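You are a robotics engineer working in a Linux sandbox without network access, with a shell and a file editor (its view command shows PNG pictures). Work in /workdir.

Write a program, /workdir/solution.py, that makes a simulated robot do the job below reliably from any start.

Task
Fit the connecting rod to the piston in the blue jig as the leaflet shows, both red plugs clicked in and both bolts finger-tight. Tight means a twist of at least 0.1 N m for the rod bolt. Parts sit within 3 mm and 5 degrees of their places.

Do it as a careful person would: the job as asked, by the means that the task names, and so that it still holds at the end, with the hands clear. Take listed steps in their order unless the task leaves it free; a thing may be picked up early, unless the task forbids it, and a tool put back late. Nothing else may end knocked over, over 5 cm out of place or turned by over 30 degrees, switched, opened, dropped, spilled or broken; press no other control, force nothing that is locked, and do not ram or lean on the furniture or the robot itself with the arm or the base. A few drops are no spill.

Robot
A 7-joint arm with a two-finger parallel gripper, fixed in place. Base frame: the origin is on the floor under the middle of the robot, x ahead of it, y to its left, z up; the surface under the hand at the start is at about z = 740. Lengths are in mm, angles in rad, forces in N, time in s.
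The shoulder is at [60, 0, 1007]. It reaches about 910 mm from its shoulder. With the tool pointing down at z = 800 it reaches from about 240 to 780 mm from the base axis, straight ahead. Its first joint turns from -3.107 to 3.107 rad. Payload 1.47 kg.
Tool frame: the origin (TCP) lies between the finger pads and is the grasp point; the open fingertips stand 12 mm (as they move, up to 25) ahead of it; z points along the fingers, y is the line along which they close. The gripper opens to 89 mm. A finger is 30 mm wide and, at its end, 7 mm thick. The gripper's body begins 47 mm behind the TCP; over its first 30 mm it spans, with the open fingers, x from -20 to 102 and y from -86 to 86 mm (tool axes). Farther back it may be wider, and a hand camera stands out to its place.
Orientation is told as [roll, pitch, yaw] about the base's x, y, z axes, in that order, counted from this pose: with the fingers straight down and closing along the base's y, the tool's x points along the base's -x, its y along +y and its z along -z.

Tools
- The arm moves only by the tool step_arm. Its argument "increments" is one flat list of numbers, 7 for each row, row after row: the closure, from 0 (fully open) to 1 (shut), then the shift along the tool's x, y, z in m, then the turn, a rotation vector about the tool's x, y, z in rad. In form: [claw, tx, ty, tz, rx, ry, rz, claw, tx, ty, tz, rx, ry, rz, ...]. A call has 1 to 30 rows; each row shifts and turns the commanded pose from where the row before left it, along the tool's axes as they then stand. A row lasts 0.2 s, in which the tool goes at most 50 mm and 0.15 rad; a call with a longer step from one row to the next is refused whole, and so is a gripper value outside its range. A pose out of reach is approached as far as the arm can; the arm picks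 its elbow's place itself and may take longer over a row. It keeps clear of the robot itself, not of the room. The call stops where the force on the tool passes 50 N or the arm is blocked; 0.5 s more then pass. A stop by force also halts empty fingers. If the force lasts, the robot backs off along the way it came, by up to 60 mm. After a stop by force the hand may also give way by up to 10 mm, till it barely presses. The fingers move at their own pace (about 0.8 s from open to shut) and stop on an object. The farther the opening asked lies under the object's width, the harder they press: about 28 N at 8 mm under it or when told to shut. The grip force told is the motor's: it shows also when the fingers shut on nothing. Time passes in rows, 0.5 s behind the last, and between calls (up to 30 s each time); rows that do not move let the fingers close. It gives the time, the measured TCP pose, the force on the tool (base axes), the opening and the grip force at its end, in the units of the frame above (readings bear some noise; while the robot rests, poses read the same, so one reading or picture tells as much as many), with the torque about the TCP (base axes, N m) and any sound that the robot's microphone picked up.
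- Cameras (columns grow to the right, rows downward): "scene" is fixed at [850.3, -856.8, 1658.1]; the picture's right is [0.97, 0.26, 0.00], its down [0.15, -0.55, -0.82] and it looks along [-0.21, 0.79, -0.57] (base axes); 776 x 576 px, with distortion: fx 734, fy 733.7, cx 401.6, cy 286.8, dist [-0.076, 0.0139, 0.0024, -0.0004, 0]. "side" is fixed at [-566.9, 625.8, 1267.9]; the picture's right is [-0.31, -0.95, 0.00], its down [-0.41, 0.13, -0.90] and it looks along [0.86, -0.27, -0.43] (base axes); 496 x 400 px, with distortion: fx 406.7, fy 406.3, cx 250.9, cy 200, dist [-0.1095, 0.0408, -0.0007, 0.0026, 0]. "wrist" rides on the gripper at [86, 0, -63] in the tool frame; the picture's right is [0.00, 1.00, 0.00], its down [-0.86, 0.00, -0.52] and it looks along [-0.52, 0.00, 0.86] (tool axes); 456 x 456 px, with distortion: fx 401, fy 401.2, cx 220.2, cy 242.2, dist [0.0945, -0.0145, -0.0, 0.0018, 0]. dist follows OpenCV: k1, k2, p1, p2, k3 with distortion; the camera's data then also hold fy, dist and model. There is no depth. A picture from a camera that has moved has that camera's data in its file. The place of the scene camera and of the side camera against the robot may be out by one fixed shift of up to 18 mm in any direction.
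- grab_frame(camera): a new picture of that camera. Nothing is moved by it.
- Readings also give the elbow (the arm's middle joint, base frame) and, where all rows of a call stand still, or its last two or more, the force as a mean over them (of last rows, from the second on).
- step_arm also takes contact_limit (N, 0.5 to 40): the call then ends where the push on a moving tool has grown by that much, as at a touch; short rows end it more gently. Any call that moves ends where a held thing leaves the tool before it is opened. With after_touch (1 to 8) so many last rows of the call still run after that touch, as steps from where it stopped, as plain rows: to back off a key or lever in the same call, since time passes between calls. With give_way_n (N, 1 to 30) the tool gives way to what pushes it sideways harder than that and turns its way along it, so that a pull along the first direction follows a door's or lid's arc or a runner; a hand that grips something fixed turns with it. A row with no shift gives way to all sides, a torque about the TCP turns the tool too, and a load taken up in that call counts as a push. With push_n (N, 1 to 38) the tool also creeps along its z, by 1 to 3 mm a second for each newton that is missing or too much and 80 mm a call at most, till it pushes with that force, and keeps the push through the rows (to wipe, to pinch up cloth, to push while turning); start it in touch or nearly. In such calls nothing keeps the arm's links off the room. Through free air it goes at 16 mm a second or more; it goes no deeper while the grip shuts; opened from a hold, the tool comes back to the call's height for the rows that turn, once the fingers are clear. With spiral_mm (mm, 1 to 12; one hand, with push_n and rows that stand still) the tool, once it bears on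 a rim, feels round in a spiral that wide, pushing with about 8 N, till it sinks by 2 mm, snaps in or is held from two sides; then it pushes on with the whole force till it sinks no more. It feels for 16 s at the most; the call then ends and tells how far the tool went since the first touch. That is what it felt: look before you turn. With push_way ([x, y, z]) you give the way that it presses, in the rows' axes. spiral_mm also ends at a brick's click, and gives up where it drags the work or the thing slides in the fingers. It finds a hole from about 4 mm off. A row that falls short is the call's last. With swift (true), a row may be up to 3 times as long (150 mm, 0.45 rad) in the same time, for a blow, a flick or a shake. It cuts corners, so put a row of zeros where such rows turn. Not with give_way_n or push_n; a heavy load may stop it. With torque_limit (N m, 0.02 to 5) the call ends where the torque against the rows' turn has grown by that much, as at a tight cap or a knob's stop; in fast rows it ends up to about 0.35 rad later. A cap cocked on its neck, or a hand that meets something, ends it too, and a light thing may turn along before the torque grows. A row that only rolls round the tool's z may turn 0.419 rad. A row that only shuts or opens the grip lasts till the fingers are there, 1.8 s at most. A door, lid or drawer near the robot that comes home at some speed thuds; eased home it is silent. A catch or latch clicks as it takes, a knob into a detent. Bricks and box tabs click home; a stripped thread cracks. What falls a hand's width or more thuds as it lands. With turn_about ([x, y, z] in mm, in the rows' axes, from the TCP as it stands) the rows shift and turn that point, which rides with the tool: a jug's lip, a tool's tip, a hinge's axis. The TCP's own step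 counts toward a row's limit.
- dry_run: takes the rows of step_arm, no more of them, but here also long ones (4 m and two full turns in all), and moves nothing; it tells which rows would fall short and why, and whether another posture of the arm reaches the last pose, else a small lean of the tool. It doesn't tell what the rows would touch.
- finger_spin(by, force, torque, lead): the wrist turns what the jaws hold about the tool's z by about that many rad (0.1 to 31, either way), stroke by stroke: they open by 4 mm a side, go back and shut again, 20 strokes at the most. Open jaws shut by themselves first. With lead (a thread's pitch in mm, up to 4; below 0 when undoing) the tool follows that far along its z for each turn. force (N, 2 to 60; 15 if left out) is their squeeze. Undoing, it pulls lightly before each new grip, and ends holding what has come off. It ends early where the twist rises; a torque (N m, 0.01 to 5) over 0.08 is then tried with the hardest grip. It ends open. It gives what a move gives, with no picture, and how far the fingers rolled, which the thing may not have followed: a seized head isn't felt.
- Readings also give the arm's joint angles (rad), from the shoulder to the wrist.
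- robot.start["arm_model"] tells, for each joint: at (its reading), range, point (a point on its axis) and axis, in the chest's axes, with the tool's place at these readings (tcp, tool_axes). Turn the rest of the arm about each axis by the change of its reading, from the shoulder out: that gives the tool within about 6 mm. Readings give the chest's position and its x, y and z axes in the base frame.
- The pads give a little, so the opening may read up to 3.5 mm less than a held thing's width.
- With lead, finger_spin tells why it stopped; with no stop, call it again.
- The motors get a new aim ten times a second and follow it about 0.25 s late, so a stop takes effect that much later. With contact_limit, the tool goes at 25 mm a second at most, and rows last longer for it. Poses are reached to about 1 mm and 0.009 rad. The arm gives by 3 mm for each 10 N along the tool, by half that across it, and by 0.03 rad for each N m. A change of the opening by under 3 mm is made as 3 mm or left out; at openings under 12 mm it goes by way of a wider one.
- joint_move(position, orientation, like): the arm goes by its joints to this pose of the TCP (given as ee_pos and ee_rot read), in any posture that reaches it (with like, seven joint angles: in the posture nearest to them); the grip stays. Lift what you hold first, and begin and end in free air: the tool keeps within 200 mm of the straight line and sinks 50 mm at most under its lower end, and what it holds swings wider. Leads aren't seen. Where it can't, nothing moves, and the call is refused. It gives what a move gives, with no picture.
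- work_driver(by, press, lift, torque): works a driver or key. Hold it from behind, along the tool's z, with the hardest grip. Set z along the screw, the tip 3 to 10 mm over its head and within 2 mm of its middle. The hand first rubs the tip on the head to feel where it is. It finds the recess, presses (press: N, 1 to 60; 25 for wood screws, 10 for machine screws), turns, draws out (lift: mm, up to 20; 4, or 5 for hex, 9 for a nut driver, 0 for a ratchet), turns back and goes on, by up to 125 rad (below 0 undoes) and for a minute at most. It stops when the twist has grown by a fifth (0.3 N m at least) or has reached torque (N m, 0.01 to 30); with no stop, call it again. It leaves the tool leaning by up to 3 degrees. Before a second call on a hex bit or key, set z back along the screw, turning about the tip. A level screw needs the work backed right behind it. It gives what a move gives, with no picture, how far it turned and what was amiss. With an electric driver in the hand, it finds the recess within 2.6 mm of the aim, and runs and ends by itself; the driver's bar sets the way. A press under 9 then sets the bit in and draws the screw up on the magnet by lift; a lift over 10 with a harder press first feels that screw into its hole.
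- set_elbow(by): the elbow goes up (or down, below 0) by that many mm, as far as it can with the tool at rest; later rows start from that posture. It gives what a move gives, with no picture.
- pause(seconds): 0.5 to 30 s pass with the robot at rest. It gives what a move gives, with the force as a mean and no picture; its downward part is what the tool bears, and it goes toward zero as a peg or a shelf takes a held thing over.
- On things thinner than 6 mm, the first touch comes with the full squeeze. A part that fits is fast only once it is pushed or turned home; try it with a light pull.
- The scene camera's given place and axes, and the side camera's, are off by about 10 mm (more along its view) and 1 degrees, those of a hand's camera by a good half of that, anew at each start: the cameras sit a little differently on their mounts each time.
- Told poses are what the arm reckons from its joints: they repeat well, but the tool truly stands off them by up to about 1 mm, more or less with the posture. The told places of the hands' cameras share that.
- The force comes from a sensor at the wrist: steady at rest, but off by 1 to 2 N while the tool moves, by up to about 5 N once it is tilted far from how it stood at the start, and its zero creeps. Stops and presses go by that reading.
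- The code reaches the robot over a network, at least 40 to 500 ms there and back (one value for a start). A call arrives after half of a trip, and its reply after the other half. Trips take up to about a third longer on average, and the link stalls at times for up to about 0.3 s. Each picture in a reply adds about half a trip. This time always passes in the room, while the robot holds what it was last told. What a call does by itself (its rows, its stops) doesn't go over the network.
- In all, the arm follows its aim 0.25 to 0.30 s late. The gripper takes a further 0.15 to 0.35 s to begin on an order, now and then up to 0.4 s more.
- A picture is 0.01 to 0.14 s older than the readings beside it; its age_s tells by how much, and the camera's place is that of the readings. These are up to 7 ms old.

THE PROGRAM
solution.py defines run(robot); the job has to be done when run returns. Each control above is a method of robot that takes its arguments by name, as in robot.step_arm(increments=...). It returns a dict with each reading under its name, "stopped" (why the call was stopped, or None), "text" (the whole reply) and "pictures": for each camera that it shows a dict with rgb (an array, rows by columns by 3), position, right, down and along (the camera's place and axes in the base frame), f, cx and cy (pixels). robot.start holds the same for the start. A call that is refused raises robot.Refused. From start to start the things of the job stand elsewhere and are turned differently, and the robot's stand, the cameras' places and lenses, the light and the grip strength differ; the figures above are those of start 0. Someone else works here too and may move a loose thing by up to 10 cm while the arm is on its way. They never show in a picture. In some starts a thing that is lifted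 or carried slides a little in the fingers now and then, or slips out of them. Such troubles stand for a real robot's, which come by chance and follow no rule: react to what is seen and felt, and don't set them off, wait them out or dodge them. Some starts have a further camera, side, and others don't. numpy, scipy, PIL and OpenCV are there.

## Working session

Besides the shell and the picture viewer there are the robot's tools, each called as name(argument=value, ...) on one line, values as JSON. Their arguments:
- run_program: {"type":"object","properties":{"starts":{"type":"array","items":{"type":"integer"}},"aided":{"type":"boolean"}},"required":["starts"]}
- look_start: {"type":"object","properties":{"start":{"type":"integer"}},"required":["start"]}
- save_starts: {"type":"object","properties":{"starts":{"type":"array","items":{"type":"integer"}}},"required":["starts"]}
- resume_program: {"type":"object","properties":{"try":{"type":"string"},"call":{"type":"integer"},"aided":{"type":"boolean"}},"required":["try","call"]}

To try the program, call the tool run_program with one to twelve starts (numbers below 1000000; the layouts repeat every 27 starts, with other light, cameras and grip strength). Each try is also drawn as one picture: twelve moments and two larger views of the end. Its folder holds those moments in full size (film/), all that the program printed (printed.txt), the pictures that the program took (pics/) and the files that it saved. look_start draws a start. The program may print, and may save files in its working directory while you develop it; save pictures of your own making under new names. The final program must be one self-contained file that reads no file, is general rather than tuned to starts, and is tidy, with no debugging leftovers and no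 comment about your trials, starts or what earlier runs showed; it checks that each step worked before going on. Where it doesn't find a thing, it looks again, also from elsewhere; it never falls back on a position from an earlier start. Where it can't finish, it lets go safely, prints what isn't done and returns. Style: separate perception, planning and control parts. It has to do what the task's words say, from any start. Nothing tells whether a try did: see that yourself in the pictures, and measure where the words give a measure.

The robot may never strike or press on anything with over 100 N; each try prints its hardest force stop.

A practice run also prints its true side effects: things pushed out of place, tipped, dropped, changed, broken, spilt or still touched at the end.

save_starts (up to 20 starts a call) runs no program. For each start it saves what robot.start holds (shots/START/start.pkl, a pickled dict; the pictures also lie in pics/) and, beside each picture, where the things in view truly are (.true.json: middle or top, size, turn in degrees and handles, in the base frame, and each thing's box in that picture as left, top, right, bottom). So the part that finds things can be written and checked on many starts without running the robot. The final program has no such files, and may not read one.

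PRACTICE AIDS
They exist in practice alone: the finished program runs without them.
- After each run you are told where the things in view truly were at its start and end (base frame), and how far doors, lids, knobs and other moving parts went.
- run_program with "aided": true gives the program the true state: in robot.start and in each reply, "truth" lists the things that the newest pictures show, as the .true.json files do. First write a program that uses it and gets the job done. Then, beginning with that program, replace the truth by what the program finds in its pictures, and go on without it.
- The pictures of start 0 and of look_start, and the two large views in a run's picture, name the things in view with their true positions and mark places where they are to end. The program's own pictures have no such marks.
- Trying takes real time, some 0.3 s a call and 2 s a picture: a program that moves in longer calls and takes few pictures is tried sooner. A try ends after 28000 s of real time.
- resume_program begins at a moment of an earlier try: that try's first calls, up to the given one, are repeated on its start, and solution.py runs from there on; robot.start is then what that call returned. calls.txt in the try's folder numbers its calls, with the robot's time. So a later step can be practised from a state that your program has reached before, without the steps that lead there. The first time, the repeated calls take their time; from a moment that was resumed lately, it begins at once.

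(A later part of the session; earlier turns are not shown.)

```bash
cd /workdir && cat src/d4_fixtures.py src/d5_parts.py src/d6_scene.py
```

```text
class Clues:
    """What a view shows besides the known bodies: edges, sorted by their direction, and colours."""

    DIRECTIONS = 8

    def __init__(self, view, white, solid, flat):
        """Things may lie on the flat bodies, but not on the solid ones."""
        self.view, self.tints = view, view.tints - white
        known = cv2.dilate(view.silhouette([*solid, *view.fingers]).astype(np.uint8), np.ones((5, 5)))
        self.open = (known == 0) & ~view.silhouette([Body(s, body.T) for body in flat for s in body.mesh.solids[1:]])
        for body in flat:
            Outline(view, body, [other for other in flat if other is not body]).draw(known, 4)
        self.unknown = known == 0
        gx, gy = view.gradients
        xx, xy, yy = (np.einsum("ijk,ijk->ij", a, b) for a, b in ((gx, gx), (gx, gy), (gy, gy)))
        floor = 1.0 + np.median(np.sqrt(xx + yy))
        self.edges = []
        for angle in np.arange(self.DIRECTIONS) * np.pi / self.DIRECTIONS:
            across = np.maximum(xx * math.cos(angle) ** 2 + xy * math.sin(2 * angle) + yy * math.sin(angle) ** 2, 0)
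            clear = np.maximum(np.sqrt(across) - 1.5 * np.sqrt(np.abs(xx + yy - across)) - floor, 0) * self.unknown
            self.edges.append(cv2.GaussianBlur(cv2.dilate(clear / (clear + 6), np.ones((3, 3))), (0, 0), 1.0))
        self.edges = np.array(self.edges)

    def explain(self, body):
        """Takes the edges of a body that has been found out of the clues."""
        covered = cv2.dilate(self.view.silhouette([body]).astype(np.uint8), np.ones((5, 5))) > 0
        self.edges[:, covered], self.unknown[covered] = 0, False

    def support(self, body, others, shifts):
        """For each shift of the body, how far its outline runs along edges, less what chance would give."""
        outline = Outline(self.view, body, [*others, *self.view.fingers])
        some = slice(None, None, 1 + len(outline.uv) // 70)
        uv = outline.uv[some] + np.einsum("nij,sj->sni", outline.slopes[some], shifts, optimize=True)
        column, row = np.moveaxis(np.clip(np.rint(uv).astype(int), 0, self.view.size - 1), 2, 0)
        angles = np.arctan2(*outline.normals[some].T[::-1])
        direction = np.rint(angles / np.pi * self.DIRECTIONS).astype(int) % self.DIRECTIONS
        found = self.edges[direction, row, column] - np.where(self.unknown[row, column], 0.3, 0.1)
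        return found @ outline.weights[some] * some.step


def best_shift(body, clues, others, shifts):
    """The support of the body at the best of the shifts, and its pose there."""
    support = sum(clue.support(body, others, shifts) for clue in clues)
    return support.max(), shifted(body.T, shifts[np.argmax(support)])


class Chart:
    """A map of the bench as seen from above, in the jig's frame."""

    CELL = 3.0

    def __init__(self, jig):
        self.jig = jig
        xs, ys = span(-480, BENCH[1, 0], self.CELL), span(BENCH[0, 1], BENCH[1, 1], self.CELL)
        self.points = apply(jig, np.stack([*np.meshgrid(xs, ys), np.zeros((len(ys), len(xs)))], -1))

    def layers(self, views, images, masks, height):
        """What each image shows of the level at that height: NaN where its mask or its frame hides it."""
        found = []
        for view, image, mask in zip(views, images, masks):
            uv = view.project(self.points + height * Z)
            layer = sample(image.astype(np.float32), uv)
            layer[~view.within(uv) | (sample(mask.astype(np.uint8), uv) == 0)] = np.nan
            found.append(layer)
        return np.array(found)


def middle_values(layers, share=0.5):
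    """The value at that share of the way from the least to the greatest of the layers; 0 where none has one."""
    count = np.isfinite(layers).sum(0, keepdims=True)
    rank = np.floor(share * np.maximum(count - 1, 0) + 0.5).astype(int)
    return np.nan_to_num(np.take_along_axis(np.sort(layers, axis=0), rank, 0)[0])


def likeness(tints, colour, tolerance=0.2):
    return np.exp(-0.5 * np.sum(np.square(tints - TINTS[colour]), axis=-1) / tolerance ** 2)


def find_plate(chart, likely, mesh):
    """The pose, but for a half turn, in which the mesh's base plate best covers a likely patch of the chart."""
    low, high = mesh.solids[0].low, mesh.solids[0].high
    cells = np.stack(np.meshgrid(*[span(-55, 55, 1) * Chart.CELL] * 2), -1)
    best, found = 0.0, None
    for yaw in rad(span(-90, 87, 3)):
        beyond = np.max(np.abs(cells @ turn(Z * yaw)[:2, :2]) - (high - low)[:2] / 2, axis=-1)
        inside, around = beyond < 0, (beyond > 0) & (beyond < 14)
        fit = cv2.filter2D(likely, -1, inside / inside.sum() - around / around.sum(), borderType=cv2.BORDER_CONSTANT)
        _, most, _, (column, row) = cv2.minMaxLoc(fit)
        if most > best:
            best, found = most, pose(chart.points[row, column], chart.jig[:3, :3] @ turn(Z * yaw))
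    return [found @ side @ pose(-(low + high) / 2 * [1, 1, 0]) for side in (np.eye(4), HALF_TURN)] if best > 0.2 else []


def nearest_views(views, point, screens, count):
    """The views that show the point best, from sides as different as may be."""
    seeing = [view for view in views if view.sees(point[None], screens, 25)[0]]
    ways = np.array([view.position - point for view in seeing]).reshape(-1, 3)
    worth, chosen = 1 / np.linalg.norm(ways, axis=1), []
    for _ in range(min(count, len(seeing))):
        best = int(np.argmax(worth))
        chosen.append(seeing[best])
        worth *= np.minimum(0.3 + np.linalg.norm(unit(ways) - unit(ways[best]), axis=1), 1)
        worth[best] = 0
    return chosen


ON_BENCH = np.array([8, 8, 0.3, 0.002, 0.002, 0.1])


def find_fixture(mesh, guesses, views, others, least):
    """The body, standing on the bench near one of the guesses, that the views bear out best; or None."""
    clues = [Clues(view, 0, others, []) for view in views]
    shifts = grid(span(-33, 33, 3), span(-33, 33, 3), [0])
    guesses = sorted((best_shift(Body(mesh, T), clues, others, shifts) for T in guesses), key=lambda guess: -guess[0])
    bodies = [Body(mesh, fitted(Body(mesh, T), views, others, ON_BENCH, (8, 4, 2, 2))) for _, T in guesses[:4]]
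    shares = [evidence(body, views, others)[0] for body in bodies]
    return bodies[int(np.argmax(shares))] if max(shares, default=0) > least else None


def find_fixtures(jig, views):
    """The bench's tint in the views, and by name those of the stand, the boards and the leaflet that they show."""
    chart, others = Chart(jig), [Body(JIG, jig), Body(PISTON, jig)]
    masks = [~view.silhouette([*others, *view.fingers]) for view in views]
    tints = middle_values(chart.layers(views, [view.tints for view in views], masks, BOARD_TOP))
    white = np.median(tints[np.linalg.norm(tints, axis=2) > 0], axis=0)
    for _ in range(2):
        white = np.median(tints[np.linalg.norm(tints - white, axis=2) < 0.2], axis=0)
    found = {}
    for name, mesh, colour in (("stand", STAND, "orange"), ("wide board", WIDE_BOARD, "wood"),
                               ("narrow board", NARROW_BOARD, "wood")):
        likely = likeness(tints - white, colour)
        for body in found.values():
            likely[body.mesh.distance(apply(inv(body.T), chart.points + 4 * Z), 5) < 3] = 0
        guesses = [T @ spin(Z, rad(yaw)) for T in find_plate(chart, likely, mesh) for yaw in (-2, 0, 2)]
        near = nearest_views(views, guesses[0][:3, 3] + 15 * Z, others, 7) if guesses else []
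        body = near and find_fixture(mesh, guesses, near, [*others, *found.values()], 0.25)
        if body:
            found[name] = body
    guesses = [jig @ pose((x, y, 0), turn(Z * rad(yaw))) for x, y, yaw in grid((-600, -540, -480), (-15, 45), span(-16, 16, 2))]
    near = nearest_views(views, apply(jig, (-350, -40, 100)), others, 6)
    body = near and find_fixture(LEAFLET, guesses, near, [*others, *found.values()], 0.2)
    if body:
        found["leaflet"] = body
    return white, found


def stir_of(chart, clues):
    """Where on the chart the views agree that something unknown lies, from 0 to 1."""
    disc, stirs = cv2.getStructuringElement(cv2.MORPH_ELLIPSE, (15, 15)), []
    for clue in clues:
        colourful = np.maximum(likeness(clue.tints, "red", 0.3), likeness(clue.tints, "yellow", 0.3))
        stir = np.maximum(clue.edges.max(0), colourful)
        stirs.append(cv2.GaussianBlur(cv2.morphologyEx(stir, cv2.MORPH_CLOSE, disc), (0, 0), 2))
    views, masks = [clue.view for clue in clues], [clue.open for clue in clues]
    found = []
    for height in (6, 15, 26):
        layers = chart.layers(views, stirs, masks, height)
        found.append(middle_values(layers, 0.25) * (np.isfinite(layers).sum(0) > 1))
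    return cv2.GaussianBlur(np.max(found, axis=0), (0, 0), 1)


def colour_error(part, clues):
    """How far the middle tint of the pixels that the part would cover is from its own."""
    tints = np.concatenate([clue.tints[clue.view.silhouette([part]) & clue.open] for clue in clues])
    return np.linalg.norm(np.median(tints, axis=0) - TINTS[part.kind.colour]) if len(tints) else 0.0


def shows_colour(clues, spot, colour):
    around = (spot + grid(span(-14, 14, 2), span(-14, 14, 2), [12]))[None]
    shares = [np.mean(likeness(sample(clue.tints, clue.view.project(around)), colour, 0.3) > 0.6) for clue in clues]
    return np.median(shares) > 0.04


LOOSE = np.array([6, 6, 4, 0.15, 0.15, 0.15])


def convincing(kind):
    """The share of its edges that has to show, for a part to be believed; its colour may speak for it."""
    return 0.33 if kind.colour == "grey" else 0.27


def recognise(spot, clues, others, floors):
    """The part that best explains the clues near the spot, lying on or between the floors; or None."""
    views, guesses = [clue.view for clue in clues], []
    for kind in STOCK:
        if kind is not ROD and shows_colour(clues, spot, kind.colour):
            reach = min(kind.mesh.radius, 36)
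            shifts = grid(span(-reach, reach, 2), span(-reach, reach, 2), floors)
            shifts = shifts[np.hypot(*shifts[:, :2].T) <= reach]
            found = [best_shift(Part(kind, shifted(T, spot)), clues[:4], others, shifts) for T in kind.lies]
            guesses += [(support, Part(kind, T)) for support, T in sorted(found, key=lambda guess: -guess[0])[:3]]
    best, found = 0.0, None
    for _, part in sorted(guesses, key=lambda guess: -guess[0])[:9]:
        part.T = fitted(part, views, others, LOOSE, (6, 4, 2, 2))
        part.share, length = evidence(part, views, others)
        score = (part.share - 0.24) * length
        if score > best and part.share > convincing(part.kind) and colour_error(part, clues) < 0.3:
            best, found = score, part
    return found


def find_parts(chart, views, white, solid, flat, lacking):
    """The parts that the views show besides the known bodies, and the spots that stay unexplained.

    Faint traces are followed only while parts are lacking.
    """
    clues = {view: Clues(view, white, solid, flat) for view in views}
    stir, found, doubts = stir_of(chart, list(clues.values())), [], []
    lacking = collections.Counter(lacking)
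    while stir.max() > (0.3 if +lacking else 0.55) and len(doubts) < (8 if +lacking else 3):
        spot, others = chart.points[np.unravel_index(np.argmax(stir), stir.shape)], [*solid, *flat, *found]
        stir[np.linalg.norm(chart.points - spot, axis=2) < 16] = 0
        near = [clues[view] for view in nearest_views(views, spot + 12 * Z, others, 6)]
        raised = any(body.mesh.distance(apply(inv(body.T), spot + 6 * Z), 40) < 40
                     for body in flat if body.mesh is not BENCH_TOP)
        part = recognise(spot, near, others, (0, 4, 8, 11.5) if raised else (0,)) if len(near) > 1 else None
        if part is None:
            doubts.append(spot)
            continue
        found.append(part)
        lacking[part.kind] -= 1
        for height in (5, 15, 26):
            stir[part.mesh.distance(apply(inv(part.T), chart.points + height * Z), 20) < 18] = 0
        for clue in clues.values():
            clue.explain(part)
    return found, doubts


def best_fit(kind, starts, views, others, spreads, axes=np.eye(3), expected=None):
    """The part, fitted from each of the starting poses, that the views bear out best."""
    parts = [Part(kind, fitted(Part(kind, T), views, others, spreads, (10, 5, 3, 2), axes, expected)) for T in starts]
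    for part in parts:
        part.share = evidence(part, views, others)[0]
    return max(parts, key=lambda part: part.share)


def between_pads(part, view, others, searching=False):
    """The part as the view shows it, if it can only have slid or swivelled between the pads."""
    axes, middle = view.tool[:3, :3], part.mesh.middle
    moves = grid((-5, 0, 5), [0], (-5, 0, 5), [0], (-0.4, 0, 0.4), [0]) if searching else np.zeros((1, 6))
    starts = [stepped(part.T, np.kron(np.eye(2), axes) @ move, middle) for move in moves]
    return best_fit(part.kind, starts, [view], others, [1.5, 0.3, 1.5, 0.01, 0.08, 0.01], axes)


def common_shift(bodies, view, others):
    """The small shift of all the bodies that lays their edges best on those of the view."""
    outlines = [Outline(view, body, [*(other for other in others if other is not body), *view.fingers])
                for body in bodies]
    rows = [(outline.pull, *outline.search(4), outline.weights) for outline in outlines]
    return settle(*map(np.concatenate, zip(*rows)), np.eye(3) / 0.5 ** 2, np.zeros(3), 4)[0]


class Scene:
    """What is known of the bench: the jig, the fixtures, the loose parts and, by their seats, the fitted ones."""

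    def __init__(self, jig):
        self.jig, self.white = jig, np.zeros(2)
        self.jig_body, self.piston = Body(JIG, jig), Body(PISTON, jig)
        self.fixtures, self.loose, self.fitted = {}, [], {}

    def bodies(self, *without):
        known = [self.jig_body, self.piston, *self.fixtures.values(), *self.loose, *self.fitted.values()]
        return [body for body in known if body not in without]

    def obstacles(self, *without):
        unseen = [] if "leaflet" in self.fixtures else [Body(LEFT_END, self.jig)]
        return [*self.bodies(*without), *unseen, Body(ROOM, self.jig)]

    def lacking(self):
        known = collections.Counter(part.kind for part in [*self.loose, *self.fitted.values()])
        return collections.Counter(STOCK) - known

    def chart_fixtures(self, views):
        self.white, found = find_fixtures(self.jig, views)
        self.fixtures.update(found)
        if "stand" in self.fixtures and self.lacking()[ROD]:
            self.loose.append(Part(ROD, self.fixtures["stand"].T @ pose((0, 0, STAND_HEIGHT))))

    def confirm(self, part, views):
        """Fits a loose part to the views, or forgets it if they don't show it; tells which."""
        found = best_fit(part.kind, [part.T], views, self.bodies(part), LOOSE * 0.6)
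        if found.share < convincing(part.kind):
            self.loose.remove(part)
            return False
        part.T, part.share = settled(found, self.jig[2, 3]), found.share
        return True

    def review(self, views):
        """Brings the loose parts up to date with the views; gives the spots that stay unexplained."""
        for part in [part for part in self.loose if part.kind is not ROD]:
            near = nearest_views(views, part.middle, self.bodies(part), 5)
            if len(near) > 1:
                self.confirm(part, near)
        flat = [self.jig_body, Body(BENCH_TOP, self.jig), *(b for b in self.fixtures.values() if b.mesh is not LEAFLET)]
        lacking = {kind: count for kind, count in self.lacking().items() if kind is not ROD}
        found, doubts = find_parts(Chart(self.jig), views, self.white, self.bodies(*flat), flat, lacking)
        for part in found:
            part.T = settled(part, self.jig[2, 3])
        self.loose += found
        return doubts

    def candidates(self, seat):
        """The loose parts that could fill the seat: the surest first, and of these the one that is turned most like it."""
        parts = sorted((part for part in self.loose if part.kind is seat.kind), key=lambda part: -part.share)
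        wanted = STOCK[seat.kind] - sum(part.kind is seat.kind for part in self.fitted.values())
        return sorted(parts[:wanted], key=lambda part: seat.kind.misfit(part.T, seat.T)[1]) + parts[wanted:]
```

```bash
cd /workdir && cat src/p1_kin.py src/p2_room.py src/p3_route.py
```

```text
# ======================================================================================
# Planning
# ======================================================================================

class Kinematics:
    """Forward and inverse kinematics of the arm, for many postures at once."""

    ABOVE_LOW = np.array([0.1, 0.1, 0.1, 0.6, 0.2, 0.2, 0.25])
    BELOW_HIGH = np.array([0.1, 0.1, 0.1, 0.15, 0.2, 0.2, 0.25])

    def __init__(self, start):
        model = start["arm_model"]
        chest = pose(start["chest position"], np.array(start["chest axes"]).T)
        self.zero = np.array(model["at"])
        self.points = apply(chest, model["point"])
        self.axes = unit(np.array(model["axis"]) @ chest[:3, :3].T)
        axes = Rotation.from_matrix(np.array(model["tool_axes"]).T).as_matrix()
        self.tool = chest @ pose(model["tcp"], axes)
        self.low, self.high = np.array(model["range"]).T
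        self.shoulder = self.points[1]
        self.cross = np.array([np.cross(np.eye(3), a) for a in self.axes])

    def forward(self, q):
        """Tool poses, and a point and the axis of each joint."""
        q = np.atleast_2d(q) - self.zero
        n = len(q)
        R, t = np.tile(np.eye(3), (n, 1, 1)), np.zeros((n, 3))
        points, axes = np.empty((n, 7, 3)), np.empty((n, 7, 3))
        for i, K in enumerate(self.cross):
            points[:, i], axes[:, i] = R @ self.points[i] + t, R @ self.axes[i]
            s, c = np.sin(q[:, i, None, None]), np.cos(q[:, i, None, None])
            R = R @ (np.eye(3) + s * K + (1 - c) * (K @ K))
            t = points[:, i] - R @ self.points[i]
        T = np.tile(np.eye(4), (n, 1, 1))
        T[:, :3, :3], T[:, :3, 3] = R @ self.tool[:3, :3], R @ self.tool[:3, 3] + t
        return T, points, axes

    def refine(self, goals, q, rounds=25):
        """Postures near q that reach the goals, joint 3 held; and whether they do."""
        q = np.array(q, float)
        free = [0, 1, 3, 4, 5, 6]
        error = np.zeros((len(q), 6))
        busy = np.arange(len(q))
        for _ in range(rounds):
            T, points, axes = self.forward(q[busy])
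            G = goals[busy]
            error[busy, :3] = (G[:, :3, 3] - T[:, :3, 3]) / 300
            error[busy, 3:] = rotvec(G[:, :3, :3] @ T[:, :3, :3].transpose(0, 2, 1))
            J = np.concatenate([np.cross(axes, T[:, None, :3, 3] - points) / 300, axes], 2)[:, free]
            step = np.linalg.solve(J @ J.transpose(0, 2, 1) + 4e-4 * np.eye(6),
                                   J @ error[busy, :, None])[..., 0]
            step /= np.maximum(1, np.abs(step).max(1, keepdims=True) / 0.5)
            q[busy[:, None], free] += step
            q[:, 3] = np.maximum(q[:, 3], self.low[3] + self.ABOVE_LOW[3] - 0.02)
            busy = busy[np.abs(error[busy]).max(1) > 3e-4]
            if not len(busy):
                break
        return q, np.abs(error).max(1) < 1e-3

    def within_limits(self, q):
        return np.all((q > self.low + self.ABOVE_LOW) & (q < self.high - self.BELOW_HIGH), axis=-1)

    def solve(self, goals, swing=0.0, bend=1.4):
        """Elbow-up postures for the goals, with joint 3 at swing; and which of them are valid."""
        goals = np.asarray(goals).reshape(-1, 4, 4)
        wrist = goals[:, :3, 3] - 250 * goals[:, :3, 2] - self.shoulder
        q = np.tile([0.0, 0.35, swing, 1.35, 0.0, bend, 0.0], (len(goals), 1))
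        q[:, 0] = np.arctan2(wrist[:, 1], wrist[:, 0]) - 0.7 * swing
        T = self.forward(q)[0]
        D = T[:, :3, :3].transpose(0, 2, 1) @ goals[:, :3, :3]
        q[:, 6] = np.arctan2(D[:, 1, 0] - D[:, 0, 1], D[:, 0, 0] + D[:, 1, 1])
        q, reached = self.refine(goals, q)
        q[:, [0, 4, 6]] = (q[:, [0, 4, 6]] + np.pi) % (2 * np.pi) - np.pi
        return q, reached & self.within_limits(q)

    def in_reach(self, goals):
        wrist = goals[:, :3, 3] - 247 * goals[:, :3, 2]
        return np.linalg.norm(wrist - self.shoulder, axis=1) < 730

    @staticmethod
    def strain(q):
        """A cost for postures that are near a limit, stretched, folded or at the wrist's dead point."""
        def over(value, limit):
            return np.maximum(value - limit, 0)

        _, _, swing, elbow, roll, bend, twirl = q.T
        return (0.4 * np.abs(swing) + 2 * over(elbow, 2.55) + 2 * over(0.95, elbow) + 0.4 * over(np.abs(roll), 1.2)
                + 3 * over(0.45, np.abs(bend)) + 0.3 * (bend < 0) + 1.5 * over(np.abs(twirl), 2.1))


class Balls:
    """A cluster of balls that stands for a piece of the robot, or for what it carries."""

    def __init__(self, *sets):
        self.centres = np.concatenate([centres for _, centres in sets])
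        self.radii = np.concatenate([np.full(len(centres), float(radius)) for radius, centres in sets])
        self.middle = (self.centres.min(0) + self.centres.max(0)) / 2
        self.bound = np.max(np.linalg.norm(self.centres - self.middle, axis=1) + self.radii)

    def clearance(self, poses, bodies, cap):
        """Least distance, up to cap, of the cluster from the bodies at each of the poses."""
        least = np.full(len(poses), float(cap))
        middles = poses[:, :3, :3] @ self.middle + poses[:, :3, 3]
        for body in bodies:
            reach = self.bound + cap
            near = np.flatnonzero(body.mesh.distance(apply(inv(body.T), middles), reach + 1) < reach)
            for index in np.array_split(near, 1 + len(near) // 2000) if len(near) else ():
                local = inv(body.T) @ poses[index]
                points = self.centres @ local[:, :3, :3].transpose(0, 2, 1) + local[:, None, :3, 3]
                found = body.mesh.distance(points, self.radii.max() + cap) - self.radii
                least[index] = np.minimum(least[index], found.min(1))
        return least


def both_sides(points):
    return np.concatenate([points, points * [1, -1, 1]])


@functools.lru_cache(None)
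def blades(opening):
    """The thin ends of the fingers, which have to go close to things."""
    half, tip = opening / 2, fingertip(opening)
    points = grid(span(-15.4, 15.4, 3.85), (half, half + 3.7, half + 7.4), tip - span(0, 16, 4))
    skin = (np.abs(points[:, 0]) > 15) | (np.abs(points[:, 1] - half - 3.7) > 1) | (points[:, 2] > tip - 1)
    return Balls((0, both_sides(points[skin])),
                 (6, both_sides(grid((-10.5, -3.5, 3.5, 10.5), [half + 6.5], tip - span(22, 43, 7)))))


@functools.lru_cache(None)
def bulk(opening):
    """The rest of the hand: knuckles, body, camera and wrist."""
    half, tip = opening / 2, fingertip(opening)
    link = math.asin((half - 9) / 55) + rad(24.4)
    knuckle = np.array([0, 29.5 + 55.5 * math.sin(link), -93 + 55.5 * math.cos(link)])
    links = np.concatenate([np.linspace(end, knuckle, 5) for end in ([0, 35, -91], [0, half + 22, tip - 61])])
    return [Balls((10, both_sides(links)), (10, both_sides(grid((-6, 6), [half + 11], [tip - 50])))),
            Balls((13, grid((-9, 9), span(-38, 38, 19), [-59])), (28, grid([0], (-24, 0, 24), [-90])),
                  (37, grid([0], (-12, 12), [-125])), (14, grid([-43], (-6, 6), (-90, -108)))),
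            Balls((20, grid([90], (-10, 0, 10), [-82])), (12, np.linspace([45, 0, -121], [75, 0, -98], 3))),
            Balls((44, grid([0], [0], span(-215, -165, 25))), (55, grid([0], [0], [-245])))]


def load_of(kind, hold):
    """A part that is held with the tool at `hold` in its own frame."""
    return Balls((0, apply(inv(hold), kind.skin)))


class Space:
    """Tells how clear of a set of bodies the robot stays."""

    def __init__(self, kinematics, bodies):
        self.kinematics = kinematics
        self.bodies = [*bodies, Body(PEDESTAL, np.eye(4))]

    def of_bulk(self, poses, opening, cap):
        least = np.full(len(poses), float(cap))
        for balls in bulk(opening):
            index = np.flatnonzero(least > 0)
            found = balls.clearance(poses[index], [*self.bodies, Body(TRUNK, np.eye(4))], cap)
            least[index] = np.minimum(least[index], found)
        return least

    def of_blades(self, poses, opening, cap):
        return blades(opening).clearance(poses, self.bodies, cap)

    def of_arm(self, q, cap):
        _, joints, _ = self.kinematics.forward(q)
        elbow, wrist, neck = joints[:, 3], joints[:, 5], joints[:, 6]
        shares = np.linspace(0, 1, 6)[:, None, None]
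        centres = np.concatenate([elbow + shares * (wrist - elbow), [(wrist + neck) / 2]])
        radii = np.array([105, 95, 85, 75, 70, 70, 65])[:, None]
        found = [body.mesh.distance(apply(inv(body.T), centres), 105 + cap) - radii for body in self.bodies]
        found.append(TRUNK.distance(centres[3:], 105 + cap) - 40)
        return np.minimum(np.concatenate(found).min(0), cap)

    def margins(self, q, opening, load=None, poses=None, cap=15):
        """Least clearance of the whole robot and its load in each of the postures."""
        poses = self.kinematics.forward(q)[0] if poses is None else poses
        found = [self.of_bulk(poses, opening, cap + 2) - 2, self.of_blades(poses, opening, cap), self.of_arm(q, cap)]
        if load is not None:
            found.append(load.clearance(poses, self.bodies, cap))
        return np.min(found, axis=0)

    def postures(self, goals):
        """The easiest free posture for each tool pose, and its cost, which is infinite without one."""
        best, costs = np.zeros((len(goals), 7)), np.full(len(goals), np.inf)
        index = np.flatnonzero(self.kinematics.in_reach(goals))
        for swing, bend in ((0, 1.4), (0, -0.7), (0.7, 1.0), (-0.7, 1.0)):
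            if not len(index):
                break
            q, reached = self.kinematics.solve(goals[index], swing, bend)
            room = self.of_arm(q, 25)
            cost = np.where(reached & (room > 3), self.kinematics.strain(q) + 0.003 * (25 - room) ** 2, np.inf)
            better = cost < costs[index]
            best[index[better]], costs[index[better]] = q[better], cost[better]
            index = index[(costs[index] > 0.5) & (q[:, 3] > 0.9)]
        return best, costs

    def line(self, q, start, end, opening, load=None, least=0.5):
        """The posture at the end of a straight move from posture q, or None if it is not free."""
        count = 2 + int(np.dot(gap(start, end), (1, 150)) / 6)
        poses = np.array([between(start, end, s) for s in np.linspace(0, 1, count)])
        path, reached = self.kinematics.refine(poses, np.tile(q, (count, 1)))
        if not reached.all() or not self.kinematics.within_limits(path[1:]).all():
            return None
        if np.abs(np.diff(path, axis=0)).max() > 0.15:
            return None
        margins = self.margins(path, opening, load, poses, cap=5)
        return path[-1] if margins.min() > min(least, margins[0] - 0.3, max(margins[-1] - 0.3, 0.5)) else None


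class Router:
    """Finds ways between postures: by straight moves out of a tight place, by the joints through free air."""

    AIR = 11.0
    EFFORT = np.array([1.0, 1.0, 0.6, 0.8, 0.5, 0.6, 0.25])

    def __init__(self, space, opening, load):
        self.space, self.opening, self.load = space, opening, load
        self.kinematics = space.kinematics

    def exits(self, q, T):
        """Ways into free air of one straight move each. A way is a list of poses with their postures."""
        home = heading(self.kinematics.shoulder - T[:3, 3])
        slanting = [unit(level(home + rad(aside)) + rise * Z)
                    for rise in (1.0, 3.0, 0.2) for aside in (0, 45, -45, 90, -90, 135, -135)]
        found = []
        for way in (Z, -T[:3, 2], *slanting):
            if len(found) >= 6:
                break
            here, posture = T, q
            for length in (40, 100, 180, 270):
                there = shifted(T, way * length)
                here, posture = there, self.space.line(posture, here, there, self.opening, self.load, 2.5)
                if posture is None:
                    break
                if self.space.margins(posture[None], self.opening, self.load)[0] > self.AIR:
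                    found.append([(there, posture)])
        return found

    def crooked_exits(self, q, T):
        """Ways into free air of several straight moves, found by growing a tree of short moves at random."""
        poses, postures, parents = T[None], q[None], np.array([0])
        room = self.space.margins(postures, self.opening, self.load, poses)
        floor, shares, count = min(room[0] - 0.3, 0.5), np.arange(1, 7) / 6, 80
        for _ in range(45):
            heights = poses[:, 2, 3] - BENCH_HEIGHT
            if np.any((room > self.AIR) & (heights > 290)):
                break
            marks = (poses[:, :3] @ [[0, 90], [0, 0], [0, -90], [1, 1]]).reshape(-1, 6) // 30
            _, cell, crowd = np.unique(marks, axis=0, return_inverse=True, return_counts=True)
            odds = np.exp(room / 6 + np.minimum(heights, 300) / 35) / crowd[cell.ravel()] ** 1.5
            origins = DICE.choice(len(poses), count, p=odds / odds.sum())
            shifts = 36 * unit(DICE.normal(size=(count, 3)) + 0.4 * Z)
            turns = DICE.normal(size=(count, 3)) * DICE.uniform(0, 0.12, (count, 1))
            tried = np.repeat(poses[origins], len(shares), axis=0)
            tried[:, :3, 3] += (shifts[:, None] * shares[:, None]).reshape(-1, 3)
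            tried[:, :3, :3] = turn((turns[:, None] * shares[:, None]).reshape(-1, 3)) @ tried[:, :3, :3]
            before = np.repeat(postures[origins], len(shares), axis=0)
            reached, valid = self.kinematics.refine(tried, before, 10)
            margins = self.space.margins(reached, self.opening, self.load, tried)
            valid &= self.kinematics.within_limits(reached) & (np.abs(reached - before).max(1) < 0.5)
            valid &= margins > np.repeat(np.clip(room[origins] - 0.7, floor, 3), len(shares))
            lengths = np.cumprod(valid.reshape(count, -1), axis=1).sum(1)
            ends = (np.arange(count) * len(shares) + lengths - 1)[lengths > 0]
            poses, postures, room, parents = (np.concatenate(pair) for pair in (
                (poses, tried[ends]), (postures, reached[ends]), (room, margins[ends]), (parents, origins[lengths > 0])))
        found = []
        for end in [i for i in np.argsort(-poses[:, 2, 3]) if room[i] > self.AIR][:2]:
            chain = [end]
            while chain[0]:
                chain.insert(0, parents[chain[0]])
            way = self._straightened([(poses[i], postures[i]) for i in chain])
            found += [way[:n] for n in range(1, len(way) + 1)
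                      if self.space.margins(way[n - 1][1][None], self.opening, self.load)[0] > self.AIR]
        return found

    def _straightened(self, chain):
        """The chain's links after the first, without those that a straight move can skip."""
        way, at = [], 0
        while at < len(chain) - 1:
            here, q = chain[at]
            at = next((i for i in range(min(at + 8, len(chain) - 1), at + 1, -1)
                       if self.space.line(q, here, chain[i][0], self.opening, self.load, 3) is not None), at + 1)
            way.append(chain[at])
        return way

    def is_free(self, a, b):
        path = np.linspace(a, b, 2 + int(np.sum(np.abs(b - a) * self.EFFORT) / 0.02))
        return all(self.space.margins(q, self.opening, self.load).min() > self.AIR - 1 for q in (path[::9], path))

    def hubs(self, a, b, aside):
        """Drawn-in postures in free air, with the tool down or with the wrist as in a or b."""
        faces = np.linspace(a[0] + 0.7 * a[2], b[0] + 0.7 * b[2], 3)
        found = []
        for (lean, elbow), by in itertools.product(((-0.48, 1.8), (-0.3, 1.95), (-0.1, 1.65)), aside):
            found += [[face + by, lean, 0, elbow, 0, np.pi - lean - elbow, (a[6] + b[6]) / 2] for face in faces]
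            found += [[face + by, lean, 0, elbow, *end[4:]] for face, end in zip(faces[::2], (a, b))]
        found = np.array(found)
        found = found[(self.space.margins(found, self.opening, self.load) > self.AIR) & (np.abs(found[:, 0]) < 2.6)]
        return list(zip(self.kinematics.forward(found)[0], found))

    def route(self, start, start_pose, goal, goal_pose):
        """Legs (tool pose, posture, whether straight) from start to goal, or None."""
        if self.is_free(start, goal):
            return [(goal_pose, goal, False)]
        ends = [(start_pose, start), (goal_pose, goal)]
        outs, ins = self.exits(start, start_pose), self.exits(goal, goal_pose)
        legs = self._search(ends, outs, ins, self.hubs(start, goal, [0]))
        return legs or self._search(ends, outs + self.crooked_exits(start, start_pose),
                                    ins + self.crooked_exits(goal, goal_pose), self.hubs(start, goal, [0, -0.9, 0.9]))

    def _search(self, ends, outs, ins, hubs):
        nodes = [*ends, *(way[-1] for way in outs + ins), *hubs]
        q = np.array([posture for _, posture in nodes])
        cost = np.abs(q[:, None] - q) @ self.EFFORT + 0.4
        for end in (0, 1):
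            if self.space.margins(q[end][None], self.opening, self.load)[0] < self.AIR - 1:
                cost[end] = cost[:, end] = np.inf
        known = {(0, 2 + i): [(*link, True) for link in way] for i, way in enumerate(outs)}
        known.update({(2 + len(outs) + i, 1): [(*link, True) for link in [*way[-2::-1], ends[1]]]
                      for i, way in enumerate(ins)})
        for (i, j), legs in known.items():
            cost[i, j] = np.abs(q[i] - q[j]) @ self.EFFORT + 0.4 * len(legs)
        cost[0, 1] = np.inf
        while True:
            lengths, before = csgraph.dijkstra(cost, indices=0, return_predecessors=True)
            if not np.isfinite(lengths[1]):
                return None
            path = [1]
            while path[0] != 0:
                path.insert(0, before[path[0]])
            for i, j in zip(path, path[1:]):
                if (i, j) not in known and not self.is_free(q[i], q[j]):
                    cost[i, j] = np.inf
                    break
                known.setdefault((i, j), [(*nodes[j], False)])
            else:
                return [leg for edge in zip(path, path[1:]) for leg in known[edge]]
```

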